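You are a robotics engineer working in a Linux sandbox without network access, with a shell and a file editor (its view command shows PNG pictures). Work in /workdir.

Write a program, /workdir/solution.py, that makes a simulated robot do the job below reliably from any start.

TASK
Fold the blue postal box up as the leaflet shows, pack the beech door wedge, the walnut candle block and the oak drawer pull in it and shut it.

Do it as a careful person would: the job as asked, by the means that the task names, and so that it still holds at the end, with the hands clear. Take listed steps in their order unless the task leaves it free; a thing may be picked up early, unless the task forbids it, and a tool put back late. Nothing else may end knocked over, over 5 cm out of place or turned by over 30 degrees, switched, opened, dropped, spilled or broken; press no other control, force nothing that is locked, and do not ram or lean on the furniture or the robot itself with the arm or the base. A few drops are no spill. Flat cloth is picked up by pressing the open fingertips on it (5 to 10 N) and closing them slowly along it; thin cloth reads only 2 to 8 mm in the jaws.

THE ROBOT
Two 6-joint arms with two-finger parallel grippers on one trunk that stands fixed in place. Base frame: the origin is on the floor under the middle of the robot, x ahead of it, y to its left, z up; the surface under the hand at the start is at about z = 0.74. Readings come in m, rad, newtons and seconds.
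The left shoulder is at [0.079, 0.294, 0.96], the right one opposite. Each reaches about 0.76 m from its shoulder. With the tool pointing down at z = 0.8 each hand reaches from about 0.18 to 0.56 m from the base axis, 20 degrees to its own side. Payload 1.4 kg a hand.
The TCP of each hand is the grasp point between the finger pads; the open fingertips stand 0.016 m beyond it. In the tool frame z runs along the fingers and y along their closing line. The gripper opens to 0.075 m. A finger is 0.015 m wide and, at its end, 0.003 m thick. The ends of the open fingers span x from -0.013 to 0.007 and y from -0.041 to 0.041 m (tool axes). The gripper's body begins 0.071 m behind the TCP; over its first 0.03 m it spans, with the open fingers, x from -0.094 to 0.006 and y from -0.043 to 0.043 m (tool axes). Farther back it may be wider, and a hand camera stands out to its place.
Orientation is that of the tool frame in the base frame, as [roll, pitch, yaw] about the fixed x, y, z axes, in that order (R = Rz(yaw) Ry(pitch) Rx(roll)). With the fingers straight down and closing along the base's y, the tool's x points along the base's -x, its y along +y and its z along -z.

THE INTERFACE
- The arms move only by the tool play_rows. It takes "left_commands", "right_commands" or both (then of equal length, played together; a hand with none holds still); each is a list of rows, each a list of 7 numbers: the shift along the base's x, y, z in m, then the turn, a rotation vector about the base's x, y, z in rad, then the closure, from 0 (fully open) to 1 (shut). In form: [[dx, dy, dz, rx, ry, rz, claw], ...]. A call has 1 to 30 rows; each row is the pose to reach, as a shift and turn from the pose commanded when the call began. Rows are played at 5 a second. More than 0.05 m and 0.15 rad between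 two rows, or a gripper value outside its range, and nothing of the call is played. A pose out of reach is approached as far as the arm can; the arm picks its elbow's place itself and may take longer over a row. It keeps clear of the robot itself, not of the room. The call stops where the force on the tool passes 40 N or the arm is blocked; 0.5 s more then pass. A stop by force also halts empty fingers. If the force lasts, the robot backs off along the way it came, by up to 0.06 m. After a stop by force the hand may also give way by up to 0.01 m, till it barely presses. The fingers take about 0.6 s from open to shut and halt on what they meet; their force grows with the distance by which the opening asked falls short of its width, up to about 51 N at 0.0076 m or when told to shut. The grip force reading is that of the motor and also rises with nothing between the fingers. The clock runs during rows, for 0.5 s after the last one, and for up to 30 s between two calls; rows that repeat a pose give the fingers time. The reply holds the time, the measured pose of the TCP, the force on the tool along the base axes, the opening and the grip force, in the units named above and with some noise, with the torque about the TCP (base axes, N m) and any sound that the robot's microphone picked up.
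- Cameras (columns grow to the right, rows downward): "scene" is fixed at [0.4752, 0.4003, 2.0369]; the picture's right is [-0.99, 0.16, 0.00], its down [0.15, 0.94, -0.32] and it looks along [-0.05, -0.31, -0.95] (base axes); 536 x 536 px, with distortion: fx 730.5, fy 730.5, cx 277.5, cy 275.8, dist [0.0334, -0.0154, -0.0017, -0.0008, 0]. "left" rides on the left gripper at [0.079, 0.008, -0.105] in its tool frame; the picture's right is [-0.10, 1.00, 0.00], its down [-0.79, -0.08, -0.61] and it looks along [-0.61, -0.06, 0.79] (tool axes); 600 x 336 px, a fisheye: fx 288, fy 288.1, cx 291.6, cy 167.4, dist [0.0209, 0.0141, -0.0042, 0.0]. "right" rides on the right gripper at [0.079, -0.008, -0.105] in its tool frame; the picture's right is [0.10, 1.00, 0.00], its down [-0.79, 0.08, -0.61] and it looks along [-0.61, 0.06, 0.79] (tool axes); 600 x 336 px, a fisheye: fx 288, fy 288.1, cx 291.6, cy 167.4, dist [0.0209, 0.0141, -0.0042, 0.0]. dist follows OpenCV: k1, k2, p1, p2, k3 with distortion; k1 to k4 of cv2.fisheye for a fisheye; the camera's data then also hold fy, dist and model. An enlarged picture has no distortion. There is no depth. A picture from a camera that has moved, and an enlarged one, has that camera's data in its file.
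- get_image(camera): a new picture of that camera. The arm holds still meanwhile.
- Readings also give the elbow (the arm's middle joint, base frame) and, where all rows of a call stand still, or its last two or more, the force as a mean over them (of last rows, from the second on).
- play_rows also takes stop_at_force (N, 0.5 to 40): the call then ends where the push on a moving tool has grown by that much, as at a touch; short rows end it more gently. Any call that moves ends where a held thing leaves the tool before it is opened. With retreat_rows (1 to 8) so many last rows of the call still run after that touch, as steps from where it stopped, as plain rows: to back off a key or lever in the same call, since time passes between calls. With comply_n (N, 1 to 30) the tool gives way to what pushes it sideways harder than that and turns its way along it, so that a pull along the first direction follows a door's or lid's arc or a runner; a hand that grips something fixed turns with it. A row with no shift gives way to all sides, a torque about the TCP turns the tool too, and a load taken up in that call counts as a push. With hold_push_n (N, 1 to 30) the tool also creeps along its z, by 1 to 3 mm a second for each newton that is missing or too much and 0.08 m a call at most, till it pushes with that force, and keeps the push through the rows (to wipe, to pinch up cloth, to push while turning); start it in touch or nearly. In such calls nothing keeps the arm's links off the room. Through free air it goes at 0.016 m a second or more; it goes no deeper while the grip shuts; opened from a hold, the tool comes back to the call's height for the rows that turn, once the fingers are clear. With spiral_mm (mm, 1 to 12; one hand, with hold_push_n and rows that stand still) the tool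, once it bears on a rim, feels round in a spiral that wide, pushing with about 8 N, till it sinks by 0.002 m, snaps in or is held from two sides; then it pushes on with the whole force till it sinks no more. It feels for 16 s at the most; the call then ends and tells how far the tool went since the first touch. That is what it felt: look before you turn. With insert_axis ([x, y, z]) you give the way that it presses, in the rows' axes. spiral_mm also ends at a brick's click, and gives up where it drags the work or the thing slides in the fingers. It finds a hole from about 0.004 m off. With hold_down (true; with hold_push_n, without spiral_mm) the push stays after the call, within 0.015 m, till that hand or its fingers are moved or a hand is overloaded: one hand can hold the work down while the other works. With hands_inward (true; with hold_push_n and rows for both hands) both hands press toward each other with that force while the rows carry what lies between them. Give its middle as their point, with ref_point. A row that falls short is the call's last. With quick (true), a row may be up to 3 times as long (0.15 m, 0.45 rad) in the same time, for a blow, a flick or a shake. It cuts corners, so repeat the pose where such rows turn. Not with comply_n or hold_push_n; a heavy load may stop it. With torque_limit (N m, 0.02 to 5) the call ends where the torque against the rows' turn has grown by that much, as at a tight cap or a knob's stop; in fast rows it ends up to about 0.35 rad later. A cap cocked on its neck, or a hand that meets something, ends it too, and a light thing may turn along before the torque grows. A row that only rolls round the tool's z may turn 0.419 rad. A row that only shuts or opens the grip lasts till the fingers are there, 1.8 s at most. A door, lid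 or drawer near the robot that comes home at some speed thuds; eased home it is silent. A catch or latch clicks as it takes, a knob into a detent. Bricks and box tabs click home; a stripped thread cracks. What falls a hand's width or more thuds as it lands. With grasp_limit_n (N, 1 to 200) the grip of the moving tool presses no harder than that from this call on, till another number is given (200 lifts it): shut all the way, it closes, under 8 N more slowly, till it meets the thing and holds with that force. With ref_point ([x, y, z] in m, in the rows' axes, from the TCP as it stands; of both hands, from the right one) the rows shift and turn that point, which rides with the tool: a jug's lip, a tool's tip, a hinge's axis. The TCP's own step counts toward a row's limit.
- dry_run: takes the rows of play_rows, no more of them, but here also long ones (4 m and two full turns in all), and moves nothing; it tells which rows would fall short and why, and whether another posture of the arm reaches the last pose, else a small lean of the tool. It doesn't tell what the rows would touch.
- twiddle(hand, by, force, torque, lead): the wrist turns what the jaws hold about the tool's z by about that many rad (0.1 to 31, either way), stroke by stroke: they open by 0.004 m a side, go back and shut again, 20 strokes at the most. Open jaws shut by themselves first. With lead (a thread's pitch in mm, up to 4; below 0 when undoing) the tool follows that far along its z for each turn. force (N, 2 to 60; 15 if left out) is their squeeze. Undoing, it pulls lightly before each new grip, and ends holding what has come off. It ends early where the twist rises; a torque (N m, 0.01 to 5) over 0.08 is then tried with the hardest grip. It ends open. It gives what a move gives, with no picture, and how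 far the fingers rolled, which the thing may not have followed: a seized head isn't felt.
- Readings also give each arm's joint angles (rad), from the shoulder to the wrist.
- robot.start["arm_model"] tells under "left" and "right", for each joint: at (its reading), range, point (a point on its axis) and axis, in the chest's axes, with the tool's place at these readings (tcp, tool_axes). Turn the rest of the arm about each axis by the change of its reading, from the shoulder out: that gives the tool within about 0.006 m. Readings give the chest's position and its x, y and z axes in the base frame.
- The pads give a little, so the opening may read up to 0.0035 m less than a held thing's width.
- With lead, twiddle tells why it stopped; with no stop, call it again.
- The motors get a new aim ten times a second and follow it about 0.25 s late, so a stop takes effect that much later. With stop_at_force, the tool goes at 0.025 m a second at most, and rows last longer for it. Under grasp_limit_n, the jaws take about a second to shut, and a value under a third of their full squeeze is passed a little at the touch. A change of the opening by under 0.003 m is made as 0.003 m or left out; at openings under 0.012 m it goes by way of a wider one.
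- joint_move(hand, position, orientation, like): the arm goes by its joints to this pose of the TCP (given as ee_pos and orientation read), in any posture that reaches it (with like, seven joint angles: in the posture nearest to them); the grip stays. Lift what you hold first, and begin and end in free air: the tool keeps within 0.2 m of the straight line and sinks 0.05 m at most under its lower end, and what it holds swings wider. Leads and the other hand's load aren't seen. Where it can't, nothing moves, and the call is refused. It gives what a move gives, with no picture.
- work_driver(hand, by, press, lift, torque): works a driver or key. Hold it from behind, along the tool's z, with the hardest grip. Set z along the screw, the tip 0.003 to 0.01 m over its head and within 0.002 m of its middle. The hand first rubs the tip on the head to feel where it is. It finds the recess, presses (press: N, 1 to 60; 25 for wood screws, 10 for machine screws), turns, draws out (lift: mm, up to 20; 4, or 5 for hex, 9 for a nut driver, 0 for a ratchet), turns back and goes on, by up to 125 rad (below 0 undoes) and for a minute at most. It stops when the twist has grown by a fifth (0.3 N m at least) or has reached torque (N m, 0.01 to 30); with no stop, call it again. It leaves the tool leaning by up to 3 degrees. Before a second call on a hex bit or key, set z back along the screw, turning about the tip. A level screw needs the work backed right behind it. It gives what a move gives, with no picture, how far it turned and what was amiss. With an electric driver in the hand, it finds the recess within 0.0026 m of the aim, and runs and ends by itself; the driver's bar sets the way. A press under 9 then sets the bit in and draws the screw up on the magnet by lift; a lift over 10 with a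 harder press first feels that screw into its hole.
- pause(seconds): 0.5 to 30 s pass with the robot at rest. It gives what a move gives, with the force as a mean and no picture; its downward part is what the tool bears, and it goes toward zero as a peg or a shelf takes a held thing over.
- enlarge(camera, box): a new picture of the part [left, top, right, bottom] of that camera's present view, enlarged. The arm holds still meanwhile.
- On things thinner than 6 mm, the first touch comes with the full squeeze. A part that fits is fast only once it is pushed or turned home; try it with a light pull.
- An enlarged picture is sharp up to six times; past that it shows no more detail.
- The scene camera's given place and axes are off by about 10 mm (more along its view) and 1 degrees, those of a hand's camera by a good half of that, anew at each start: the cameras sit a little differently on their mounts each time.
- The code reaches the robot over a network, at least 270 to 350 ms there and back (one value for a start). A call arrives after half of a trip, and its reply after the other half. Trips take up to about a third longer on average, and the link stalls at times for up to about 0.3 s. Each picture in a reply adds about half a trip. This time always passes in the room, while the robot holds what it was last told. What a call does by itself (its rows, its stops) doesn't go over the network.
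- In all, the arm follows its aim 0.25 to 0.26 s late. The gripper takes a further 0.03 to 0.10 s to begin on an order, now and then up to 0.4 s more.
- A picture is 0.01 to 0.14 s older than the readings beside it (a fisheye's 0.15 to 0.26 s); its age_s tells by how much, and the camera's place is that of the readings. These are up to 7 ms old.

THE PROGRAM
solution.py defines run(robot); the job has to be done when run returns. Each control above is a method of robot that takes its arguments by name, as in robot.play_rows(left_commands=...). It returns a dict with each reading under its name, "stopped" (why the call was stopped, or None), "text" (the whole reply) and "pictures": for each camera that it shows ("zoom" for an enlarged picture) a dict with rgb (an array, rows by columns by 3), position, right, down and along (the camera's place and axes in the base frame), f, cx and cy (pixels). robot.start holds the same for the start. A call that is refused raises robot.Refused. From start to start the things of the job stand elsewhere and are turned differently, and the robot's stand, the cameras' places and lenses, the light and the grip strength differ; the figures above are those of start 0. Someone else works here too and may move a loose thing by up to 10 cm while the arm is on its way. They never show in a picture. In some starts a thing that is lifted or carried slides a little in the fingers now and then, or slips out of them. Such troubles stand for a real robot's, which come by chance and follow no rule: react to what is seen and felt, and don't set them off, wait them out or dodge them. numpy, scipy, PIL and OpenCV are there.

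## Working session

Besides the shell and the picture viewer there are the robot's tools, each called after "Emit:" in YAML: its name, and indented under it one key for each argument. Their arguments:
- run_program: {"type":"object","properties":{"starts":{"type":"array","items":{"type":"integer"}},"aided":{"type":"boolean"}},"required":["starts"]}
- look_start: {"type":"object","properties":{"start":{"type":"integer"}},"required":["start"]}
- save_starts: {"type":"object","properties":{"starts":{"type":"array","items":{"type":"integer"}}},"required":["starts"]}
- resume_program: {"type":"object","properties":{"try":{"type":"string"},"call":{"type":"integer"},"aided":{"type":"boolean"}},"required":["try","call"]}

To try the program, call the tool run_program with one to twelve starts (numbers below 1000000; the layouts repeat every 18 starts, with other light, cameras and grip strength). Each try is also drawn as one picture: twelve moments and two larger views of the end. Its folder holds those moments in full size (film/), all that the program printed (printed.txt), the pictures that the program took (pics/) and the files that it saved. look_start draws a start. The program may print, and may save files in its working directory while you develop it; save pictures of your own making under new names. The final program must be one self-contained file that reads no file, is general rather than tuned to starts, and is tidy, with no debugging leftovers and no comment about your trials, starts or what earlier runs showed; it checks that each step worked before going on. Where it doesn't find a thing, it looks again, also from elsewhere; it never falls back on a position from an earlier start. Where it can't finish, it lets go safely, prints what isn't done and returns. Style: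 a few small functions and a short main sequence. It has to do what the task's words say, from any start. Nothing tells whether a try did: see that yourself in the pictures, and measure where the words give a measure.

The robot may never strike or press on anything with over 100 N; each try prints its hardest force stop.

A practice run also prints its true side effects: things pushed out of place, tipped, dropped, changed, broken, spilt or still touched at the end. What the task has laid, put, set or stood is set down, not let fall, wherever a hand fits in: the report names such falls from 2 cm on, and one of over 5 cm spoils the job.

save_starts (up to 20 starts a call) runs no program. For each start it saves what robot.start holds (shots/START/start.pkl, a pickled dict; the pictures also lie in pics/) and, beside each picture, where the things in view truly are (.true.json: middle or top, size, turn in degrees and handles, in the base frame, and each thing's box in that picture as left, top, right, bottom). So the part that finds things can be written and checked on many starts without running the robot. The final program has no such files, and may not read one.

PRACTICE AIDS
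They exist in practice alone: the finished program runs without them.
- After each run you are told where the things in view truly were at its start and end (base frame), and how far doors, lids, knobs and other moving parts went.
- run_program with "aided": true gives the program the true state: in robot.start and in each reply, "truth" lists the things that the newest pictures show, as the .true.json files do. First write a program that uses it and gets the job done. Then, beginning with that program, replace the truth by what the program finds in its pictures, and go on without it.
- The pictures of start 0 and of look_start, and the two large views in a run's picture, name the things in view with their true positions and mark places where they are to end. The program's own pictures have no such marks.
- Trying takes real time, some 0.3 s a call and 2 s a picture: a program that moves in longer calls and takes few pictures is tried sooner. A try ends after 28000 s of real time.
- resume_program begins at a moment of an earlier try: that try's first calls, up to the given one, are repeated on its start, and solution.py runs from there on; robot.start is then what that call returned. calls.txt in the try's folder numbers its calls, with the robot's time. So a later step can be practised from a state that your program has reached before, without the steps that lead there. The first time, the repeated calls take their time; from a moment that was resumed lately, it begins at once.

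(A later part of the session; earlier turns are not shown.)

```bash
cd /workdir && cp -r src /tmp/src_ctx13_start && cat src/f_move.py src/dev.py && diff <(sed -n '/^class Roller/,$p' /tmp/src_ctx11_start/k_fold.py) <(sed -n '/^class Roller/,$p' src/k_fold.py)
```

```text
# ---------------------------------------------------------------- moving

def between(A, B, fractions):
    s = np.asarray(fractions)[:, None]
    return pose(turn(s * turn_of(B[:3, :3] @ A[:3, :3].T)) @ A[:3, :3], A[:3, 3] + s * (B[:3, 3] - A[:3, 3]))


def timed(poses, forces, speed):
    """Poses a row apart along a way through the given ones, and their places among those.

    A repeated pose lasts a row, and a force is built up gently."""
    lengths = [max(np.linalg.norm(B[:3, 3] - A[:3, 3]) / speed, np.linalg.norm(turn_of(B[:3, :3] @ A[:3, :3].T))
                   / min(0.55, 8 * speed), 0.2 * np.allclose(A, B), 1e-6) for A, B in zip(poses, poses[1:])]
    marks = np.r_[0, np.cumsum(np.maximum(lengths, np.diff(np.sqrt(np.linalg.norm(forces, axis=1) + 1)) / 2.5))]
    steps = np.r_[np.ones(int(np.ceil(marks[-1] * 5 - 0.4))), 0.4]
    times = np.cumsum(steps) / steps.sum() * marks[-1]
    places = np.interp(times, marks, np.arange(len(poses)))
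    legs = np.minimum(places.astype(int), len(lengths) - 1)
    return np.array([between(poses[k], poses[k + 1], [s - k])[0] for k, s in zip(legs, places)]), places


def resampled(values, places):
    return np.array([np.interp(places, np.arange(len(values)), column) for column in np.transpose(values)]).T


class Hands:
    """Both arms, moved in true coordinates."""

    def __init__(self, robot):
        self.robot = robot
        self.arms = self.left, self.right = Arm(robot.start, "left"), Arm(robot.start, "right")
        self.clicks, self.astray = 0, set()

    def take(self, reply):
        for arm in self.arms:
            arm.take(reply)
            if reply.get("stopped"):
                arm.rest()
        if reply.get("stopped") or "out of reach" in reply["text"]:
            self.astray = set(self.arms)
        self.clicks += str(reply.get("heard", "")).count("click")
        return reply

    def play(self, paths, claws=None, pushes=None, **options):
        """Plays joint paths, a row for each entry, for one arm or both."""
        count = max(len(path) for path in paths.values())
        plans = {}
        for arm, path in paths.items():
            index = np.minimum(np.arange(count), len(path) - 1)
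            path = np.asarray(path)[index]
            push = np.broadcast_to((pushes or {}).get(arm, 0.0), (index[-1] + 1, 6))[index]
            aims = np.clip(arm.aims(path) + arm.strain(path, push), *(arm.range + [.004, -.004]).T)
            arm.goal, arm.push = path[-1], push[-1]
            plans[arm] = np.c_[aims, np.broadcast_to((claws or {}).get(arm, arm.claw), index[-1] + 1)[index].clip(0, 1)]
        return self.send(plans, **options)

    def send(self, plans, **options):
        plans = spaced(plans)
        for first in range(0, len(next(iter(plans.values()))), 30):
            part = {arm: plan[first:first + 30] for arm, plan in plans.items()}
            rows = {arm.side + "_commands": arm.rows(plan[:, :6], plan[:, 6]) for arm, plan in part.items()}
            reply = self.robot.play_rows(**rows, **options)
            for arm, plan in part.items():
                arm.aim, arm.claw = plan[-1, :6], plan[-1, 6]
            if self.take(reply)["stopped"]:
                break
        return reply

    def line(self, arm, poses, speed=0.12, width=None, push=np.zeros(3), rest=1, hold=0, **options):
        """Takes the fingertips along straight lines through poses, with an opening and a push at each.

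        With hold, the other hand presses down that hard, and against the push."""
        claw = arm.claw if width is None else 1 - np.asarray(width) / JAW
        extras = np.c_[np.broadcast_to(claw, len(poses)), np.broadcast_to(wrench(push), (len(poses), 6))]
        extras = np.vstack([np.r_[arm.claw, arm.push], extras])
        steps, places = timed([arm.tip(arm.goal), *poses], extras[:, 1:4], speed)
        (path, margin), extras = arm.solve(steps), resampled(extras, places)
        if margin[-1] < -0.02:
            raise Failed("a hand can't reach")
        index = np.minimum(np.arange(len(path) + rest), len(path) - 1)
        paths, pushes = {arm: path[index]}, {arm: extras[index, 1:]}
        if hold:
            other = self.other(arm)
            paths[other], pushes[other] = other.goal + 0 * paths[arm], wrench(pushes[arm][:, :3] * [-0.6, -0.6, 0] - hold * Z)
        return self.play(paths, {arm: extras[index, 0]}, pushes, **options)

    def together(self, ends):
        """Takes both hands at once along short lines, each to a pose with an opening and a push."""
        shares = np.array([0.2, 0.4, 0.6, 0.8, 1, 1])
        return self.play({arm: arm.solve(between(arm.tip(arm.goal), T, shares))[0] for arm, (T, _, _) in ends.items()},
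                         {arm: 1 - width / JAW for arm, (_, width, _) in ends.items()},
                         {arm: arm.push + np.outer(shares, push - arm.push) for arm, (_, _, push) in ends.items()})

    def grip(self, arm, width, **options):
        """Opens or shuts the fingers of a hand that stands still."""
        return self.send({arm: np.tile(np.r_[arm.aim, 1 - np.clip(width / JAW, 0, 1)], (2, 1))}, **options)

    def withdraw(self, arm, by):
        """Takes a hand back from what it touches."""
        T = arm.tip()
        self.line(arm, [T, raised(T, 0.005), backed(raised(T, 0.005), by)], 0.1)

    def swing(self, ways, widths=None):
        """Takes arms through free air by their joints, together, through the given joint angles."""
        ways = {arm: np.vstack([arm.goal, way]) for arm, way in ways.items()}
        fine = np.linspace(0, len(next(iter(ways.values()))) - 1, 121)
        seconds = 1e-6
        for arm, way in ways.items():
            T = arm.read(resampled(way, fine))
            seconds = np.maximum(seconds, np.maximum(
                np.linalg.norm(np.diff(T[:, :3, 3], axis=0), axis=1) / 0.2,
                np.linalg.norm(turn_of(T[1:, :3, :3] @ np.swapaxes(T[:-1, :3, :3], 1, 2)), axis=1) / 0.65))
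        steps = np.r_[0.6, np.ones(int(seconds.sum() * 5)), 0.5, 0.2, 0]
        places = np.interp(np.cumsum(steps) / steps.sum() * seconds.sum(), np.r_[0, np.cumsum(seconds)], fine)
        reply = self.play({arm: resampled(way, places) for arm, way in ways.items()},
                          {arm: 1 - width / JAW for arm, width in (widths or {}).items()})
        if reply["stopped"] and "left the tool" not in reply["stopped"]:
            raise Failed("an arm was stopped on its way")
        for arm in ways:
            self.restate(arm)

    def restate(self, arm):
        """After a stop, tells a hand in free air its aim outright, as the rows only count on from the last one."""
        if arm in self.astray:
            T = arm.read(arm.aim) @ pose(p=-TIP * Z)
            self.take(self.robot.joint_move(hand=arm.side, position=T[:3, 3].tolist(), like=np.insert(arm.aim, 2, 0).tolist(),
                                            orientation=Rotation.from_matrix(T[:3, :3]).as_euler("xyz").tolist()))
            self.astray.discard(arm)

    def other(self, arm):
        return self.left if arm is self.right else self.right

    def settle(self, arm, T, within=0.001, tries=3):
        """Corrects the hand's place in free air till it is within so much of the pose."""
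        for _ in range(tries):
            if np.linalg.norm(arm.tip()[:3, 3] - T[:3, 3]) < within:
                break
            self.send({arm: np.tile(np.r_[arm.nudged(arm.solve(T)[0]), arm.claw], (2, 1))})

    def wait(self, seconds):
        self.take(self.robot.pause(seconds=seconds))

    def picture(self, camera):
        return self.take(self.robot.get_image(camera=camera))["pictures"][camera]

    def enlarged(self, box):
        return self.take(self.robot.enlarge(camera="scene", box=[int(edge) for edge in box]))["pictures"]["zoom"]


def spaced(plans):
    """Puts rows in between wherever a step would be too long for the robot."""
    plans = {arm: np.vstack([np.r_[arm.aim, arm.claw], plan]) for arm, plan in plans.items()}
    need = 0
    for arm, plan in plans.items():
        T = arm.read(plan[:, :6]) @ pose(p=-TIP * Z)
        need = np.maximum.reduce([need + 0 * plan[1:, 0], np.linalg.norm(np.diff(T[:, :3, 3], axis=0), axis=1) / 0.047,
                                  np.linalg.norm(turn_of(T[1:, :3, :3] @ np.swapaxes(T[:-1, :3, :3], 1, 2)), axis=1) / 0.144])
    at = np.concatenate([k + np.arange(1, n + 1) / n for k, n in enumerate(need.astype(int) + 1)])
    return {arm: resampled(plan, at) for arm, plan in plans.items()}


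# ---------------------------------------------------------------- DEV
import pickle, time, os, traceback
np.set_printoptions(precision=3, suppress=True, linewidth=220)
_DEV = dict(calls=0, t=0.0, truth={}, last=None, G=None, seen=set(), help=False, dump=True, notes=True, t0=time.time())
def log(*a):
    line = f"[{_DEV['calls']} {_DEV['t']:.0f}s] " + " ".join(f"{x:.3f}" if isinstance(x, float) else str(x) for x in a)
    with open("log.txt", "a") as f: f.write(line + "\n")
_NAMES = {'right side':'side+','left side':'side-','right front ear':'front ear+','left front ear':'front ear-','right back ear':'back ear+','left back ear':'back ear-',
 'front wall':'front','wall top':'rim','inner wall':'inner','back wall':'back','lid':'lid','lid flap':'flap','right lid wing':'wing+','left lid wing':'wing-'}
class Spy:
    def __init__(s, robot):
        s.r = robot; s.start = robot.start; s.Refused = robot.Refused; s.note(robot.start)
    def note(s, r):
        _DEV['t'] = r.get('t', _DEV['t']); _DEV['last'] = {k: v for k, v in r.items() if k != 'pictures'}
        _DEV['seen'] = set()
        for t in r.get('truth') or []:
            n = t['name'].replace('blue postal box ', ''); n = _NAMES.get(n, n); _DEV['truth'][n] = t; _DEV['seen'].add(n)
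    def __getattr__(s, n):
        def f(**k):
            if _DEV['t'] - _DEV.get('step_t', 0) > 520: raise RuntimeError('dev cap')
            try: r = getattr(s.r, n)(**k)
            except s.Refused as e: _DEV['calls'] += 1; log('REFUSED', n, e); raise
            _DEV['calls'] += 1; s.note(r)
            ex = [l for l in r['text'].split('\n') if not l.startswith(('left', 'right', 't:', 'taken', 'chest', 'stops so')) or 'short' in l]
            if any(ex) and n not in ('enlarge', 'get_image'): log('TEXT', ex)
            if n == 'joint_move': log('joint_move', k['hand'])
            return r
        return f
def tr(*names):
    T = _DEV['truth']; b = T.get('blue postal box')
    if not b: return ''
    now = {n: round(T[n]['now'], 1 if n in ('rim', 'inner') and T['inner']['now'] > 95 else None) for n in PANELS if n in T and 'inner' in T or n in T and n != 'rim'}; now['box'] = (*np.round(np.array(b['centre'][:2])*1e3).astype(int).tolist(), b['yaw'], b['tilt'])
    old = _DEV.get('told', {}) if not names else {}; _DEV['told'] = now
    return " ".join(f"{n.replace(' ear','E')}={v}{'' if n in _DEV['seen'] or n == 'box' else '?'}" for n, v in now.items() if v != old.get(n, 0))
def true_box():
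    T = _DEV['truth']; b = T['blue postal box']
    ang = {n: rad(T[n]['now']) for n in PANELS if n in T}
    x0 = np.r_[b['centre'][:2], rad(b['yaw'])]
    m = Box(np.eye(4), ang); P = [np.zeros(2)]; Q = [b['centre'][:2]]
    for n in PANELS:
        if n in T and n in _DEV['seen'] and 'pivot' in T[n] and n[:4] != 'wing' and 'ear' not in n and abs(m.crease(n)[2,3]) < .003:
            P.append(m.crease(n)[:2, 3]); Q.append(T[n]['pivot'][:2])
    P = np.c_[np.array(P), np.zeros(len(P))]
    x = least_squares(lambda x: np.r_[(apply(flat_pose(*x), P)[:, :2] - Q).ravel(), (x[2]-x0[2])*.05], x0).x
    return Box(flat_pose(*x), ang)
def true_items():
    G = np.eye(4) if _DEV['G'] is None else _DEV['G']
    return {n.split()[0]: G @ flat_pose(*t['centre'][:2], rad(t['yaw'])) for n, t in _DEV['truth'].items() if n.split()[0] in SIZES}
def keep(name, B):
    r = B.hands.robot; B.hands.robot = None
    pickle.dump((_DEV, B, {c: r.start['pictures'][c] for c in r.start['pictures']}), open(f"ck_{name}.pkl", "wb")); B.hands.robot = r
    log("CHECKPOINT", name, "call", _DEV['calls'], 'real %.0f' % (time.time() - _DEV['t0']), tr(1))
class _U(pickle.Unpickler):
    def find_class(s, m, n):
        return globals()[n] if n in globals() and isinstance(globals()[n], type) and not m.startswith(('numpy', 'scipy')) else super().find_class(m, n)
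def load(path, robot):
    d, B, pics = _U(open(path, "rb")).load(); _DEV.update({k: v for k, v in d.items() if k not in ('help', 'dump', 'notes', 't0')})
    for a in B.hands.arms: a.error = np.vstack([a.error, np.zeros((6 - len(a.error), 6))])
    B.bends = getattr(B, 'bends', Counter())
    B.locked = getattr(B, 'locked', ROLLED if B.box.angles['inner'] > 1.4 else {})
    B.hands.robot = Spy(robot); B.hands.robot.start = dict(robot.start, pictures=pics)
    return B
def publish():
    import sys, types
    m = types.ModuleType(Arm.__module__); m.__dict__.update(globals()); sys.modules[Arm.__module__] = m
def describe(plan):
    if plan.arm is None: return ''
    d=lambda T: "p%s cam %.0f lean %.0f to %.0f" % (np.round(T[:3,3]*1e3), np.degrees(azimuth(T[:3,0])), np.degrees(np.arccos(-T[2,2])), np.degrees(azimuth(-T[:3,2])))
    return plan.arm.side + ' ' + d(plan.work.strokes[0].poses[0]) + ('' if plan.hold is None else ' HOLD ' + d(plan.hold))
def _note(B, arm, s):
    p = apply(inv(B.box.T), arm.tip()[:3, 3])
    F = inv(B.box.T) @ arm.tip(arm.q - .12 * (arm.aim - arm.q), arm.way)
    if _DEV['notes']: log('  at', np.round(p*1e3).astype(int), 'off', np.round((p - s.poses[-1][:3, 3])*1e3).astype(int), 'flex', np.round((F[:3, 3] - s.poses[-1][:3, 3])*1e3).astype(int),
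        np.round(np.degrees(turn_of(F[:3, :3] @ s.poses[-1][:3, :3].T))).astype(int), 'F', np.round(arm.force @ B.box.T[:3, :3]).astype(int), 'w%.0f' % (arm.width*1e3), tr())
_do, _both, _look, _track, _fit_item, _slide, _calibrate = Bench.do, Bench.do_both, Bench.look, track, fit_item, slide, calibrate
def do_(B, arm, s, **k):
    r = _do(B, arm, s, **k); _note(B, arm, s); return r
def both_(B, strokes):
    _both(B, strokes)
    for arm, s in strokes.items(): _note(B, arm, s)
def raw(v): return (v.picture, v.T, v.doubt)
def truth_now():
    if 'blue postal box' not in _DEV['truth'] or _DEV['G'] is None: return None
    b = true_box(); return Box(_DEV['G'] @ b.T, b.angles)
def track(views, box, guesses, locked):
    t = time.process_time(); r = _track(views, box, guesses, locked)
    _DEV['tracked'] = ([raw(v) for v in views], box, guesses, r, time.process_time() - t); return r
def look_(B, arm=None):
    _DEV['seen_any'] = set(); prior = B.box
    try: moved = _look(B, arm)
    finally:
        T = truth_now(); views, box, guesses, (got, share), secs = _DEV.pop('tracked')
        if _DEV['dump']: pickle.dump((views, box, guesses, T, _DEV['seen'], got, share), open('look_%04d.pkl' % _DEV['calls'], 'wb'))
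    if T is None:
        log('look share %.2f moved %.0f' % (share, moved*1e3), ' '.join('%s=%.0f' % (n.replace(' ear','E'), np.degrees(a)) for n, a in B.box.angles.items() if abs(a - _DEV.get('shown', {}).get(n, 0)) > rad(2))); _DEV['shown'] = dict(B.box.angles)
        return moved
    e = place_of(inv(T.T) @ B.box.T); bad = {n: np.degrees(B.box.angles[n] - T.angles[n]) for n in NAMES[1:] if n in _DEV['seen']}
    far = np.abs(e * [1, 1, .1]).max() > .005 or any(abs(v) > (20 if n in ('rim', 'inner') else 8) for n, v in bad.items())
    log('LOOK' if far else 'look', 'share %.2f %.1fs moved %.0f err %.1f %.1f %.1f' % (share, secs, moved*1e3, e[0]*1e3, e[1]*1e3, np.degrees(e[2])),
        ' '.join('%s%+.0f' % (n.replace(' ear','E')+':', v) for n, v in bad.items() if abs(v) > (8 if n in ('rim', 'inner') else 2.5)), '|', tr())
    if far and _DEV['help']:
        B.box = Box(T.T, B.box.angles | {n: T.angles[n] for n in bad})
        moved = np.abs(apply(inv(prior.T) @ T.T, prior.corners()) - prior.corners()).max()
    return moved
def fit_item(views, name, middle, span, taken=(), trust=0):
    r = _fit_item(views, name, middle, span, taken, trust); T = true_items().get(name)
    if _DEV['G'] is not None and (len(views) > 1 or views[0].picture['f'] > 1000):
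        if _DEV['dump']: pickle.dump(([raw(v) for v in views], name, middle, span, taken, T, r), open('item_%04d.pkl' % _DEV['calls'], 'wb'))
        if T is not None: log('   item err', name, np.round(place_of(inv(T) @ r[0]) * [1e3, 1e3, 57.3]), [(t['centre'][2], t.get('tilt')) for n, t in _DEV['truth'].items() if n.startswith(name)])
    return r
_fit_arms = fit_arms
def fit_arms(tours, blank):
    if _DEV['dump']: pickle.dump((tours, blank), open('tours_%04d.pkl' % _DEV['calls'], 'wb'))
    return _fit_arms(tours, blank)
def slide(B, goal):
    log('SLIDE from', place_of(B.box.T) * [1, 1, 57.3], 'to', place_of(goal) * [1, 1, 57.3]); _DEV['slides'] = _DEV.get('slides', 0) + 1
    _slide(B, goal); log('slid', place_of(inv(goal) @ B.box.T) * [1e3, 1e3, 57.3])
Bench.do, Bench.do_both, Bench.look = do_, both_, look_
_print = print
def print(*a): log('PRINT', *a)
def steps(B, first, last=99):
    for k, (what, step) in list(enumerate(STEPS))[first:last + 1]:
        log('STEP', k, what); _DEV['step_t'] = _DEV['t']
        if not attempt(B, step): log('FAILED', what); return False
        if k == 0 and 'blue postal box' in _DEV['truth']:
            _DEV['G'] = B.box.T @ inv(true_box().T); log('G', place_of(inv(true_box().T) @ B.box.T) * [1e3, 1e3, 57.3], {n: np.round(place_of(inv(true_items().get(n, T)) @ T) * [1e3, 1e3, 57.3]) for n, T in B.items.items()})
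        keep(str(k), B)
    if last > 10: B.let_go(); B.hands.picture('scene'); log('DONE', tr(1))
    return True
def auto(robot, more=99, last=99):
    import glob, re
    if robot.start['t'] < 1: return steps(Bench(Spy(robot)), 0, min(more - 1, last))
    for f in sorted(glob.glob('/workdir/runs/*/log.txt'))[::-1]:
        for t, k in re.findall(r' (\d+)s\] CHECKPOINT (\d+)', open(f).read()):
            if abs(int(t) - robot.start['t']) < 3:
                path = f.replace('log.txt', 'ck_%s.pkl' % k); B = _U(open(path, 'rb')).load()[1]
                if all(np.abs(np.array(robot.start[a.side + '_joint angles'])[JOINTS] - a.q).max() < .01 for a in B.hands.arms):
                    B = load(path, robot); log('RESUMED', path); return steps(B, int(k) + 1, min(int(k) + more, last))
    log('no checkpoint')
def run(robot):
    publish()
    try: main(robot)
    except Exception: log(traceback.format_exc()); _print(traceback.format_exc()[-400:])
def why(arm, T, width, push, things, panels):
    q, margin = arm.solve(T); aim = q + arm.strain(q, push)
    balls, aimed = arm_balls(arm, q, width), arm_balls(arm, aim, width)
    lim = np.minimum(q - arm.range[:, 0], arm.range[:, 1] - q)
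    parts = dict(joint=(np.minimum.reduce([margin, arm.margin(aim), 2.25 - q[..., 2]]) - .03) / 10, card=np.minimum(gaps(balls, panels), over_table(balls))[..., TIPS:].min(-1) + .004,
        things=gaps(balls, things).min(-1) - .008, chest=gaps(aimed, [CHEST]).min(-1) - .008, give=(0.135 - np.linalg.norm(aimed[0][..., 0, :] - balls[0][..., 0, :], axis=-1)) / 2)
    k = min(parts, key=lambda k: parts[k].min()); i = parts[k].argmin()
    return '%s %.0f@%d%s' % (k, parts[k].min() * 1e3, i, ' j%d' % (lim[i].argmin() + 1 if lim[i].min() < .2 else 0) if k == 'joint' else '')
def whys(B, task, T=None, top=6):
    box = Box(B.box.T if T is None else T, B.box.angles); poses, widths, pushes = joined(task.works); out = []
    for arm in B.hands.arms:
        for k, w in enumerate(task.works):
            out.append((why(arm, box.T @ poses[k], widths[k], wrench(pushes[k], box.T[:3, :3]), B.things(), box.blocks(set(PANELS) - set(task.moving))), arm.side[0], k))
    return sorted(out, key=lambda o: -float(o[0].split()[1].split('@')[0]))[:top]
11,12c11,12
<         """Where the inner finger is with the inner wall turned so far from the front wall."""
<         sink = np.interp(bends, rad([115, 145]), [0.014, 0.012])
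---
>         """Where the inner finger is with the inner wall turned so far: at first near the rim, whose crease has to give first."""
>         sink = np.interp(bends, rad([100, 125, 145]), [0.029, 0.017, 0.012])
30c30
<         push = arc(-np.interp(bend, rad([30, 70]), [7, 5]), bend) - np.interp(bend, rad([0, 50]), [3, 0]) * Z
---
>         push = arc(-np.interp(bend, rad([30, 70, 125]), [8.5, 7, 5]), bend) - np.interp(bend, rad([0, 50]), [3, 0]) * Z
32c32
<         return self.stroke(box, point + offset, width, np.minimum(push, [2, 0, 9]), side=-X, lean=lean)
---
>         return self.stroke(box, point + offset, width, np.minimum(push, [2, 0, 9]), 0.04, -X, lean)
72c72
<     out, farthest = place[0] + 0.004, place[0] + 0.011
---
>     out, farthest = min(place[0] + 0.003, -0.018), -0.015
74,75c74,75
<         aim = np.array([out, 0, place[2] - 0.007])
<         bench.do(arm, roller.stroke(bench.box, aim + offset, 0.05, [0.5, 0, -5], side=-X), hold=HOLD)
---
>         aim = np.array([out, 0, place[2] - 0.006])
>         bench.do(arm, roller.stroke(bench.box, aim + offset, 0.05, [0.5, 0, -7], 0.04, -X), hold=HOLD)
81c81
<         if place[2] > aim[2] + 0.004:
---
>         if place[2] > aim[2] + 0.0035:
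92c92
<         bench.do(arm, roller.stroke(box, [[-0.012, 0, 0.01]], 0.03), hold=HOLD)
---
>         bench.do(arm, roller.stroke(box, [[-0.012, 0, 0.01]], 0.03, -3 * Z), hold=HOLD)
```

```bash
cd /workdir && cat src/e_see.py | sed -n 1,230p
```

```text
# ---------------------------------------------------------------- finding things on the table

TABLE_MIDDLE, TABLE_SPAN = np.array([0.52, 0, 0]), np.array([0.42, 0.66, np.pi])


def grid(span, step):
    return np.stack(np.meshgrid(*[d * np.arange(-round(s / d), round(s / d) + 1) for s, d in zip(span, step)]), -1).reshape(-1, 3)


def search(score, places, step, rounds=4, keep=6):
    """The place (x, y, yaw) with the best score, sought on ever finer grids round the best of some places."""
    for k in range(1, rounds + 2):
        scores = np.concatenate([score(flat_pose(*part.T)) for part in np.array_split(places, len(places) // 4000 + 1)])
        best = places[np.argsort(-scores)[:keep]]
        places = np.unique((best[:, None] + grid(np.ones(3), np.ones(3)) * step / 2 ** k).reshape(-1, 3).round(5), axis=0)
    return flat_pose(*best[0]), scores.max()


def place_of(T):
    return np.r_[T[:2, 3], azimuth(T[:3, 0])]


def find_box(views, box, middle=TABLE_MIDDLE, span=TABLE_SPAN):
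    """Where a box folded like this one covers the most blue and the least wood."""
    flat = np.stack(np.meshgrid(np.arange(-0.13, 0.14, 0.026), np.arange(-0.18, 0.33, 0.025), 0), -1).reshape(-1, 3)
    points = np.vstack([apply(inv(box.T) @ T, flat[(flat[:, :2] @ sides[:, :2].T < sides[:, 2]).all(1)])
                        for T, sides in zip(box.frames(), BOUNDS)])

    def score(T):
        return sum(np.nansum(view.read(view.card, apply(T, points)), -1) for view in views) / len(points)
    step = np.array([0.03, 0.03, rad(12)])
    T, share = search(score, middle + grid(span, step), step)
    return Box(T, box.angles) if share > 0.2 else None


LEAFLET_FACE = pose(about(0, -rad(30)))
DRAWINGS = np.array([[x, 0, z] for z in (0.14, 0.225) for x in (-0.152, -0.051, 0.051, 0.152)] + [[-0.101, 0, 0.05], [0.101, 0, 0.05]])


def find_leaflet(view):
    """The block that the leaflet's stand fills, if it is found by the bluish drawings on its face."""
    drawings = apply(LEAFLET_FACE, DRAWINGS)
    paper = apply(LEAFLET_FACE, DRAWINGS[:, None] + [[-0.04, 0, 0.038], [0.04, 0, 0.038], [-0.048, 0, -0.035], [0.048, 0, -0.035]])
    hue = blurred(view.hue, 0.008 / view.grain(flat_pose(*TABLE_MIDDLE)[:3, 3]))

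    def score(T):
        around = view.read(hue, apply(T, paper.reshape(-1, 3))).reshape(len(T), -1, 4)
        stands_out = view.read(hue, apply(T, drawings)) - np.sort(around, -1)[..., 2]
        return np.nansum(stands_out.clip(-0.05, [0.12] * 8 + [0.4] * 2), -1)
    step = np.array([0.025, 0.025, rad(8)])
    places = TABLE_MIDDLE + grid(TABLE_SPAN + [0.06, 0.1, 0], step) + 0.15 * X
    facing = ((view.T[:3, 3] - flat_pose(*places.T)[:, :3, 3]) * (flat_pose(*places.T) @ LEAFLET_FACE)[:, :3, 1]).sum(1) < 0
    T, match = search(score, places[facing], step, keep=20)
    log("leaflet", place_of(T), match)
    return [(T @ LEAFLET_FACE, np.array([-0.215, 0, 0]), np.array([0.215, 0.17, 0.305]))] if match > 0.5 else []


SIZES = {"beech": (0.1, 0.032, 0.028), "walnut": (0.054, 0.054, 0.028), "oak": (0.1, 0.022, 0.028)}
CUBE = np.array([[x, y, z] for x in (-0.5, 0.5) for y in (-0.5, 0.5) for z in (0, 1)])
CUBE_EDGES = np.array([(a, a + d) for a in range(8) for d in (1, 2, 4) if not a & d])


def item_corners(name):
    corners = CUBE * SIZES[name]
    if name == "beech":
        corners[[5, 7], 2] = 0.005
    if name == "oak":
        corners[::2, 2] = 0.013
    return corners


def item_match(view, name, T):
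    """How well an item's outline at poses T parts its colour from the ground: 1 at the best."""
    corners = apply(T, item_corners(name))
    a, b = corners[:, CUBE_EDGES[:, 0]], corners[:, CUBE_EDGES[:, 1]]
    across = np.cross(a - view.T[:3, 3], b - view.T[:3, 3])
    sides = across @ np.swapaxes(corners - view.T[:3, 3], 1, 2)
    outward = (sides.max(-1) < 1e-9) * 1.0 - (sides.min(-1) > -1e-9)
    length = np.linalg.norm(across, axis=-1) * np.abs(outward)
    order = np.argsort(-length)[:, :7, None]
    a, b, across = (np.take_along_axis(v, order, 1)[:, :, None] for v in (a, b, unit(across) * outward[..., None]))
    points = a + (b - a) * np.linspace(0.12, 0.88, 5)[:, None]
    across = across * np.maximum(1.3 * view.grain(points), 0.0015)[..., None]
    image = view.brown if name == "walnut" else view.yellow
    inner, outer = view.read(image, points - across), view.read(image, points + across).clip(0)
    step = np.tanh(4 * (inner - outer) / (np.abs(inner) + outer + 0.03))
    length = np.take_along_axis(length, order[..., 0], 1)
    return (np.nan_to_num(step).mean(-1) * length).sum(-1) / (np.where(np.isnan(step), 0.3, 1).mean(-1) * length).sum(-1)


def past_walls(view, box, point):
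    """The view, with the colours of wood left out where it shows the grey robot, or panels of the box that stand before a point."""
    grey = cv2.morphologyEx(np.uint8(np.abs(view.hue) < 0.07), cv2.MORPH_OPEN, np.ones((5, 5)))
    hidden = cv2.dilate(grey, np.ones((3, 3)))
    for k, T in enumerate(box.frames()):
        if np.prod(apply(inv(T), [point + 0.014 * Z, view.T[:3, 3]])[:, 2]) < 0:
            cv2.fillConvexPoly(hidden, np.int32(hull(project(view.picture, view.T, apply(T, EDGES[OWNERS == k, :3])))), 1)
    view.yellow[hidden > 0] = view.brown[hidden > 0] = np.nan
    return view


def fit_item(views, name, middle, span, taken=(), trust=0):
    """The pose within a span of some place, and off the blocks taken, at which an item matches the views best, and its match in each.

    A pose far from that place must match better by trust."""
    def score(T):
        moved = np.linalg.norm(apply(T, item_corners(name)) - apply(flat_pose(*middle), item_corners(name)), axis=-1).mean(-1)
        return sum(item_match(view, name, T) for view in views) - trust * np.tanh(moved / 0.012) ** 2
    step = np.array([0.006, 0.006, rad(12)])
    places = middle + grid(np.minimum(span, [1, 1, np.pi / {"beech": 1, "oak": 2, "walnut": 4}[name]]), step)
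    T, _ = search(score, places[gaps((flat_pose(*places.T)[:, :3, 3], 0), taken) > 0.008], step, 3, 20)
    return T, [item_match(view, name, T[None])[0] for view in views]


def like_wood(name, lighter, redder, yellower):
    """How like an item's wood a colour is that differs so much from the bench round it, in logarithms."""
    if name == "walnut":
        return ramp(lighter, -0.25, -0.5) * ramp(redder, 0, 0.08)
    if name == "oak":
        return ramp(lighter, -0.9, -0.5) * ramp(yellower, 0.2, 0.35)
    return ramp(lighter, 0.08, 0.25) * ramp(yellower - 0.4 * redder, 0, 0.06) * ramp(yellower + 0.5 * redder, 0.42, 0.3)


def from_above(view, height):
    """Points of a level plane over the table, their lightness, redness and yellowness, and which have the bench's colour."""
    x, y = np.meshgrid(*[np.arange(m - s, m + s, 0.004) for m, s in zip(TABLE_MIDDLE[:2], TABLE_SPAN + 0.06)])
    top = np.stack([x, y, TABLE + height + 0 * x], -1)
    r, g, b = (np.log(np.nan_to_num(view.read(colour, top)) + 2) for colour in view.colours)
    bench = (np.abs(r - g - 0.18) < 0.12) & (np.abs(g - b - 0.21) < 0.13) & (np.abs(r - 2 * g + b + 0.02) < 0.1)
    return top, np.stack([g, r - g, g - b], -1), np.float32(bench & (g > np.median(np.r_[g[bench], 5]) - 0.45))


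def hull(points):
    return cv2.convexHull(np.float32(points[:, :2]))[:, 0].astype(float)


def inside(polygon, points):
    """How far points lie inside a convex polygon."""
    inward = unit(np.roll(polygon, -1, 0) - polygon)[:, ::-1] * [-1, 1]
    return (points[..., :2] @ inward.T - (polygon * inward).sum(1)).min(-1)


def find_table(view, known):
    """The outline of the table round some points that are known to be on it."""
    top, _, bench = from_above(view, 0)
    within = inside(hull(known), top)
    broad = (blurred(bench, 2.5) > 0.85) & (within > -0.13)
    labels = cv2.connectedComponents(np.uint8(broad | (within > 0)))[1]
    return cv2.approxPolyDP(np.float32(hull(top[labels == labels.flat[within.argmax()]])), 0.004, True)[:, 0].astype(float)


def spot_item(view, name, taken):
    """The pose of an item on the bench, off the blocks taken, or None."""
    top, tones, bench = from_above(view, 0.02)
    share = blurred(bench, 12)
    ground = blurred(tones * bench[..., None], 12) / (share[..., None] + 1e-6)
    alike = like_wood(name, *cv2.split(tones - ground)) * (tones[..., 1] + tones[..., 2] > 0.2)
    likely = (blurred(alike, 3) - 1.6 * blurred(alike, 14)) * ramp(share, 0.15, 0.45) * (gaps((top, 0), taken) > 0.012)
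    found = []
    for _ in range(3):
        spot, strength = top[np.unravel_index(likely.argmax(), likely.shape)], likely.max()
        likely[np.linalg.norm(top - spot, axis=-1) < 0.07] = 0
        T, (match,) = fit_item([view], name, spot * [1, 1, 0], [0.024, 0.024, np.pi])
        found.append((strength * match, T))
    log("item", name, np.round([f[0] for f in found], 2))
    score, T = max(found, key=lambda f: f[0])
    return T if score > 0.1 else None


# ---------------------------------------------------------------- following the box

def outline(view, box, names):
    """Points of these panels' edges where a view should show blue card end: their places, the way out, their panels."""
    frames = box.frames()
    eye = apply(inv(frames), view.T[None, :3, 3])[:, 0]
    face = CARD * (eye[:, 2] > CARD / 2)
    picked = np.isin(OWNERS, [NAMES.index(name) for name in names])
    edges, owners = EDGES[picked], OWNERS[picked]
    T = frames[owners]
    points = apply(T, np.c_[edges[:, :2], face[owners]][:, None])[:, 0]
    outward = (T[:, :3, :3] @ edges[:, 3:6, None])[..., 0]
    across = view.across(points, np.cross(T[:, :3, 2], outward), outward)
    grain, sight = view.grain(points), view.T[:3, 3] - points

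    def card_behind(aside):
        """How far behind each point the line of sight a little beside it first meets card."""
        rays = apply(inv(frames), points + aside * grain[:, None] * across) - eye[:, None]
        share = (face - eye[:, 2])[:, None] / (rays[..., 2] + 1e-12)
        met = (((eye[:, None] + share[..., None] * rays)[..., :2] @ np.swapaxes(BOUNDS[..., :2], 1, 2)) < BOUNDS[:, None, :, 2]).all(-1)
        return (np.where(met & (share > 0), share, np.inf).min(0) - 1) * np.linalg.norm(sight, axis=1)
    inner, outer = card_behind(-2.5), card_behind(2.5)
    strip = edges[:, 6] * CARD * (outward * unit(sight)).sum(1) / grain
    clear = (inner > -0.008) & np.isfinite(inner) & (np.isinf(outer) | (outer > 0.008) & (strip > 2))
    clear &= np.isfinite(view.read(view.hue, points))
    return points[clear], across[clear] * grain[clear, None], owners[clear]


def blue_ends(view, points, across, reach):
    """How many pixels beyond each point the blue ends; nan where it doesn't within reach."""
    steps = np.arange(-reach - 3, reach + 3.01, 0.5)
    pixels = project(view.picture, view.T, points[:, None] + across[:, None] * steps[:, None])
    blue, hue = sample(view.blue, pixels), sample(view.hue, pixels)
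    before, fall, after = (blue[:, k:k - 12] - blue[:, k + 4:k - 8] for k in (3, 4, 5))
    ends = (hue[:, 1:-11] > 0.14) & (np.minimum(hue[:, 9:-3], hue[:, 11:-1]) < -0.02) & (fall > 6) & (fall >= before) & (fall > after)
    offsets = np.where(ends, steps[6:-6] + 0.25 * (before - after) / np.minimum(before - 2 * fall + after, -1e-6), np.inf)
    nearest = offsets[np.arange(len(points)), np.abs(offsets).argmin(1)]
    return np.where(np.isfinite(nearest), nearest, np.nan)


def fit_box(views, box, spread, reaches, names=NAMES):
    """Moves the box (x, y, yaw), its creases and the cameras, each by about its spread, till edges and pictures agree.

    Gives the box, the views, the covariance of all these figures, and each edge point's panel and misfit."""
    spread = np.r_[spread, np.repeat([view.doubt for view in views], 3)]
    x, seen, now = np.zeros(len(spread)), [copy(view) for view in views], box
    for reach in reaches:
        creases = np.array([now.T @ now.crease(name) for name in NAMES[1:]])
        rows, offsets, panels = [], [], []
        for k, view in enumerate(seen):
            points, across, owners = outline(view, now, names)
            pull, cameras = across / (across ** 2).sum(1, keepdims=True), np.zeros((len(points), len(views), 6))
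            cameras[:, k] = -np.c_[pull, np.cross(points - view.T[:3, 3], pull)]
            folds = -(np.cross(points[:, None] - creases[:, :3, 3], pull[:, None]) * creases[:, :3, 1]).sum(-1) * MOVES[owners]
            rows.append(np.c_[pull[:, :2], np.cross(points - now.T[:3, 3], pull)[:, 2], folds, cameras.reshape(-1, 6 * len(views))])
            offsets.append(blue_ends(view, points, across, reach))
            panels.append(owners)
        rows, offsets = np.vstack(rows), np.concatenate(offsets)
        misfit = offsets
```

```bash
cd /workdir && sed -n 230,316p src/e_see.py; cat my/t.sh my/r.sh my/f.sh; ls runs | tail -30 | tr '\n' ' '
```

```text
        misfit = offsets
        for _ in range(5):
            weights = np.nan_to_num(1 / (1 + (4 * misfit / reach) ** 2)) / max(1, reach / 3) ** 2
            doubt = inv((rows.T * weights) @ rows + np.diag(spread ** -2.0))
            change = doubt @ ((rows.T * weights) @ np.nan_to_num(offsets) - x / spread ** 2)
            misfit = offsets - rows @ change
        x += change
        now = Box(flat_pose(*place_of(box.T) + x[:3]), {name: box.angles[name] + by for name, by in zip(NAMES[1:], x[3:])})
        for view, first, by in zip(seen, views, x[2 + len(NAMES):].reshape(-1, 6)):
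            view.T = pose(turn(by[3:]) @ first.T[:3, :3], first.T[:3, 3] + by[:3])
    return now, seen, doubt, np.concatenate(panels), misfit


def sight_blank(view, blank):
    """The true pose of a camera that sees the flat blank, and the root of its certainty; None if nothing fits."""
    rough = find_box([view], blank, place_of(blank.T), [0.06, 0.06, rad(12)])
    if rough is None:
        return None
    _, (seen,), doubt, _, misfit = fit_box([view], rough, np.full(2 + len(NAMES), 1e-6), (24, 16, 10, 6, 4, 3, 2))
    log("sight", len(misfit), (np.abs(misfit) < 1).sum(), np.nanmedian(np.abs(misfit)))
    if (np.abs(misfit) < 1).sum() < 50 or np.nanmedian(np.abs(misfit)) > 0.4:
        return None
    axes = np.kron(np.eye(2), seen.T[:3, :3])
    doubt = axes.T @ doubt[-6:, -6:] @ axes * 0.5 + np.diag(np.repeat([0.0005, 0.002], 3) ** 2)
    return blank.T @ inv(rough.T) @ seen.T, np.linalg.cholesky(inv(doubt)).T


def edge_match(views, box, names):
    """How many points of these panels' edges the views bear out, less some for those they speak against."""
    total = 0
    for view in views:
        points, across, _ = outline(view, box, names)
        inner, outer = (view.read(view.card, points + side * across) for side in (-4, 3))
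        off = blue_ends(view, points, across, 3)
        total += np.where(np.isnan(off), -0.4 * ((inner < -0.5) | (outer > 0.5)), 1 - (off / 4) ** 2).sum()
    return total


def track(views, box, guesses, locked):
    """The box as the views show it, and the share of its edges that fit; guesses tell at what other angles it may be."""
    unsure = {name for guess in guesses for name in guess}
    moving = {name for crease in unsure for name in family(crease)}
    loose = {name for name in NAMES if abs(box.angles[name]) > 0.08 and name not in locked} | unsure
    spread = np.r_[0.015, 0.015, 0.08, [rad(4 if name in loose else 0.7) for name in NAMES[1:]]]
    now, seen = fit_box(views, box.folded(locked), np.r_[spread[:3], spread[3:] / 3], (24, 14, 8, 5), set(NAMES) - moving)[:2]
    now = now.folded(max(guesses, default={}, key=lambda guess: edge_match(seen, now.folded(guess), moving)
                         - 2 * sum(abs(guess[name] - box.angles[name]) for name in guess)))
    now, _, _, _, misfit = fit_box(views, now, spread, (8, 5, 3, 2))
    return now.folded({name: max(angle, 0) for name, angle in now.angles.items()}), (np.abs(misfit) < 1.5).sum() / (len(misfit) + 30)


# ---------------------------------------------------------------- measuring the arms

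FINGER_ENDS = np.array([[0.0055, -0.039, -0.002], [0.0055, 0.039, -0.002]])


def fingertip_pixels(arm, pictures):
    """The open fingers' grey ends, which stay put while blue card and wood move behind them."""
    colour = np.percentile([np.abs(p["rgb"][..., 2] - p["rgb"][..., 0].astype(float)) for p in pictures], 70, axis=0)
    ends = []
    for x, y in project(pictures[0], arm.mount, FINGER_ENDS).astype(int):
        patch = cv2.resize(colour[y - 30:y + 40, x - 35:x + 35], None, fx=4, fy=4, interpolation=cv2.INTER_CUBIC)
        _, labels, stats, _ = cv2.connectedComponentsWithStats(np.uint8(patch < np.percentile(patch, 60) / 2))
        rows, columns = np.nonzero(labels == 1 + stats[1:, 4].argmax())
        top = rows < rows.min() + 6
        ends.append([x - 35 + (columns[top].mean() + 0.5) / 4 - 0.5, y - 30 + rows.min() / 4 - 0.5])
    return np.array(ends)


def fit_arms(tours, blank):
    """The blank's pose and the arms' errors with which all their views of it agree, and the mean misfit."""
    def misfit(x):
        seen_from = inv(flat_pose(*x[:3]))
        out = [x[3:], (x[:3] - blank) / [0.04, 0.04, 0.05]]
        for (arm, (sights, picture, pixels)), error in zip(tours.items(), x[3:].reshape(-1, 6, 6) * ARM_SPREAD):
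            q, way, seen, root = (np.array(column) for column in zip(*sights))
            mount = arm.mount @ small_pose(error[2])
            off = inv(seen) @ seen_from @ arm.tip(q, way, error) @ mount
            out.append((root @ np.c_[off[:, :3, 3], turn_of(off[:, :3, :3])][..., None]).ravel())
            out.append((project(picture, mount, FINGER_ENDS) - pixels).ravel() / 0.4)
        return np.concatenate(out)
    x, scale = np.r_[blank, np.zeros(36 * len(tours))], np.r_[0.01, 0.01, 0.02, np.ones(36 * len(tours))]
    for loss in ("soft_l1", "cauchy"):
        fit = least_squares(misfit, x, loss=loss, f_scale=2.5, max_nfev=20, x_scale=scale)
        x = fit.x
    log("fit", fit.cost, len(fit.fun), fit.x[:3], np.abs(fit.fun).max(), np.flatnonzero(np.abs(fit.fun) > 4))
    return flat_pose(*fit.x[:3]), fit.x[3:].reshape(-1, 6, 6) * ARM_SPREAD, fit.cost / len(fit.fun)
#!/bin/bash
# usage: t.sh run firsttry lasttry [width]: one line per try of the roll
my/f.sh $1 4 1 200 120 | awk -v a=$2 -v b=$3 'BEGIN{n=1} {if(n>=a && n<=b) print} /PRINT/{n++}' | sed -E 's/ w5[012]//; s/ o\[[^]]*\]//; s/TEXT .*left the tool.*/LEFT/; s/TEXT .*passed its.*/FORCE/; s/TEXT .*heard: /H /; s/rim=/r/; s/ i=/ i/; s/ f=/ f/; s/ fE.=/ e/g; s/ s.=/ s/g; s/ F\[(-?[0-9]+) (-?[0-9]+)\]/ F\2/; s/\[(-?[0-9]+) (-?[0-9]+)\]/\1,\2/; s/\.[0-9]//g; s/ *$//' | tr '\n' '|' | sed 's/PRINT|/\n/g' | cut -c1-${4:-1000}; echo
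#!/bin/bash
# usage: r.sh run step [nlines] [skip] : terse log of a step
awk -v k="STEP $2" -v n=${3:-30} -v s=${4:-0} 'index($0,k){f=1} f && !/route|joint_move| bend |STEP/{if(++c>s) print; if(c>=n) exit}' /workdir/runs/$1/log.txt | sed -e 's/np.float64//g; s/array//g; s/  */ /g; s/\[ /[/g; s/ [0-9]*s\]/]/; s/\.0, 0)/)/; s/flex \[[^]]*\] \[[^]]*\] //; s/the force on the tool passed its limit at/force/; s/(the readings.*//; s/share //; s/frontE/fE/g; s/backE/bE/g; s/ HOLD.*//' | cut -c1-${5:-120}
#!/bin/bash
# usage: f.sh run step from count : terse 'at' lines
awk -v k="STEP $2" 'index($0,k){f=1;next} /STEP|CHECKPOINT/{f=0} f' /workdir/runs/$1/log.txt | grep -E "\] +at |PRINT|TEXT" | sed -E 's/flex \[[^]]*\] \[[^]]*\] //; s/  */ /g; s/\[ /[/g; s/^\[[0-9]+ [0-9]+s\] (at )?//; s/^\[-?[0-9]+ /[/; s/ box=.*//; s/off \[-?[0-9]+ /o[/; s/F \[-?[0-9]+ /F[/; s/side/s/g; s/inner/i/; s/front/f/g; s/ w50//; s/ (back|lid|backE.)=[-0-9]+\??//g; s/PRINT.*/PRINT/' | tail -n +$3 | head -$4 | cut -c1-${5:-90}
066_start3 066_start4 066_start5 066_start7 066_start8 067_start4 068_start0 068_start10 068_start12 068_start13 068_start14 068_start16 068_start2 068_start3 068_start5 068_start6 068_start7 068_start9 069_start1 069_start10 069_start11 069_start12 069_start13 069_start14 069_start15 069_start17 069_start2 069_start4 069_start8 069_start9 
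```

```bash
cd /workdir && my/r.sh 068_start6 4 75 0 150
```

```text
[248] plan ['front'] 0.016 left p[-0. -206. 96.] cam -0 lean 15 to -0
[251] look 0.53 0.1s moved 2 err -0.1 -0.9 -0.0 front:+3 | 
[253] at [0 -100 97] off [0 1 1] F [7 -4 1] w45 front=79 rim=24 inner=6
[253] BEND 90 12 place [-4. 94.] offset [0. 0.]
[254] at [1 -76 84] off [1 11 -5] F [5 -5 3] w50 front=92 rim=33 inner=10 fE+=103 fE-=98
[254] BEND 90 53 place [-31. 82.] offset [6. 2.]
[255] at [1 -68 71] off [1 8 1] F [0 -2 8] w50 rim=43 inner=22 side+=83 fE+=104
[255] BEND 90 74 place [-39. 69.] offset [7. 0.]
[256] at [1 -69 65] off [1 9 0] F [-1 3 9] w50 front=91 rim=46 inner=28 fE+=97 side-=81
[256] PRESS place [-37. 63.] out -35 offset [7. 0.]
[257] at [1 -71 58] off [1 10 -1] F [0 3 7] w50 front=87 rim=59 inner=31 fE+=93 side-=83 fE-=93
[257] PRESS place [-36. 56.] out -35 offset [9. -0.]
[258] at [1 -71 53] off [1 11 1] F [0 2 8] w50 front=86 rim=63 inner=35 side+=84 fE+=92 side-=84 fE-=92
[258] PRESS place [-35. 51.] out -35 offset [10. -0.]
[259] at [1 -72 45] off [1 10 -1] F [-1 3 7] w50 front=85 rim=69 inner=44 side+=86 fE+=90 side-=86 fE-=90
[259] PRESS place [-34. 43.] out -35 offset [11. -1.]
[259] BEND 87 116 place [-34. 43.] offset [10. -1.]
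[260] at [1 -74 31] off [1 5 2] F [-1 2 7] w35 front=88 rim=86 inner=53 side+=89 fE+=89 side-=89 fE-=89
[260] BEND 87 144 place [-25. 28.] offset [8. -1.]
[261] at [-1 -68 17] off [-1 2 4] F [8 -5 5] w29 rim=90 inner=62 fE+=90 fE-=90
[264] at [-1 -76 21] off [-1 2 -1] F [-2 4 -8] w8 front=90 rim=67.0 inner=112.9 back=1 box=(364, 6, 163.0, 1)
[266] at [0 -76 16] off [0 2 6] F [1 2 13] w9 rim=70.7 inner=109.4 back=0 box=(364, 6, 163)
[269] at [-1 -82 93] off [-1 0 0] F [1 -1 -4] w70 front=52 rim=50 inner=63 fE+=87 side-=84 fE-=87
[271] LOOK 0.55 1.3s moved 2 err -0.8 0.6 -0.2 inner:-21 fE+:+3 fE-:+5 | front=51
[274] LOOK 0.62 0.1s moved 1 err 0.2 0.5 -0.2 inner:-21 fE+:+3 fE-:+4 | side+=84
[274] PRINT the inner wall's tabs don't click home
[280] look 0.82 0.1s moved 2 err -0.9 -1.6 -0.2 | 
[280] plan ['front'] 0.013 left p[0. -90. 113.] cam -0 lean 15 to -0
[283] LOOK 0.59 0.1s moved 1 err -1.2 0.0 -0.2 inner:-21 | 
[285] at [0 -58 52] off [0 5 3] F [0 -2 4] w46 front=91 rim=44 inner=58 fE+=94 fE-=95
[285] BEND 87 92 place [-44. 60.] offset [0. 0.]
[286] at [1 -68 38] off [1 -2 -3] F [-2 2 7] w46 front=84 rim=42 inner=70 side+=85 fE+=92 fE-=88
[286] BEND 87 112 place [-35. 45.] offset [-1. 2.]
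[287] at [3 -70 30] off [3 -4 -5] F [6 -1 2] w39 front=86 rim=49 inner=83 side+=86 fE+=89 fE-=89
[287] BEND 87 135 place [-31. 31.] offset [-2. 4.]
[288] at [3 -73 25] off [3 -3 -3] F [5 -2 2] w30 front=88 rim=64 inner=88 side+=87
[288] BEND 87 153 place [-24. 22.] offset [-2. 3.]
[289] at [0 -69 15] off [0 1 2] F [-1 -1 4] w30 rim=68 side+=88 side-=88
[292] at [0 -77 21] off [0 1 0] F [2 2 -7] w8 front=90 rim=68.4 inner=111.7 back=-4 lid=5 fE+=90 wing-=1 fE-=90 box=(364, 6, 163.0, 1)
[294] at [1 -76 13] off [1 2 3] F [-2 2 12] w9 rim=70.6 inner=109.5 back=0 lid=0 box=(364, 6, 163)
[296] TEXT ["left hand out of reach, approached as far as the arm can: row 1 (row 1: the arm can't take that pose from this posture; short by 0.0 m an
[297] at [-1 -79 93] off [-1 3 0] F [1 0 -4] w70 rim=71.8 inner=107.0 wing-=0
[300] LOOK 0.68 1.7s moved 6 err -7.5 1.6 -0.1 rim:+9 inner:-9 fE-:-3 | rim=71.9 inner=106.9
[301] TEXT ['heard: click, click']
[301] at [-1 -76 70] off [-1 0 1] F [2 0 -4] w3 rim=80.4 inner=98.7
[304] look 0.70 0.1s moved 6 err -1.7 0.2 -0.1 fE-:-3 | side+=89 side-=89
[304] CHECKPOINT 4 call 304 real 1195 front=90 rim=80.4 inner=98.7 side+=89 bE+=87? fE+=90 side-=89 bE-=90 fE-=90 box=(364, 6, 163)
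[304] plan ['wing-'] 0.006 right p[-95. 205. 59.] cam 90 lean 15 to -90
[304] SLIDE from [0.358 0.002 163.093] to [0.4 0.03 163.093]
[307] item err beech [-1. 0. -1.] [(0.754, 0)]
[307] refit beech [0. 0. 0.] [0.66]
[308] item err walnut [-0. 2. 180.] [(0.754, 0)]
[308] refit walnut [0. -0.75 0. ] [0.95]
[309] item err oak [1. -0. 1.] [(0.754, 0)]
[309] refit oak [4.5 3.75 1.492] [0.58]
[309] plan ['floor'] 0.020 left p[87. 0. 84.] cam -90 lean 0 to -180
[312] look 0.75 0.1s moved 1 err -0.4 1.6 -0.1 | 
[319] look 0.76 0.1s moved 4 err -1.4 1.4 -0.1 | side+=90 box=(404, 35, 164)
[319] slid [2.945 0.098 1.008]
[319] plan ['wing-'] 0.016 right p[-95. 225. 59.] cam 90 lean 15 to -90
[322] look 0.80 0.1s moved 1 err -0.4 2.3 -0.1 | 
[322] NIP wing- 1 12 2 dig 3 toward 0.87 far 0.38 pitch 15
[323] at [-91 222 -4] off [-1 -3 -7] F [-6 0 21] w68 wing+=1 wing-=1
[324] at [-90 222 6] off [-1 -3 -7] F [-6 -1 18] w62 wing-=25
[325] at [-94 225 29] off [-1 0 -1] F [1 0 -4] w75 wing-=6
[327] look 0.82 0.2s moved 1 err -0.0 2.6 -0.1 | 
[327] NIP wing- 6 12 2 dig 3 toward 0.87 far 0.37 pitch 15
[328] at [-90 221 -3] off [-1 -4 -6] F [-3 1 20] w68 wing-=7 box=(405, 35, 164)
[329] at [-86 221 12] off [-4 -4 -9] F [-8 0 15] w52 wing-=52 box=(404, 36, 164)
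[330] at [-93 224 29] off [0 -1 0] F [2 0 -4] w75 wing-=23 box=(403, 38, 164)
[332] look 0.82 0.2s moved 5 err -0.5 2.8 -0.1 | 
[332] NIP wing- 23 12 2 dig 3 toward 0.87 far 0.37 pitch 15
[333] at [-88 221 -3] off [-1 -4 -6] F [-5 0 19] w67 wing-=24 box=(404, 37, 164)
[334] at [-82 221 10] off [-5 -4 -8] F [-9 0 14] w44 wing-=72 box=(403, 38, 163)
[335] at [-92 224 29] off [-1 -1 -1] F [0 -1 -3] w74 flap=1 wing-=35 box=(401, 41, 163)
```

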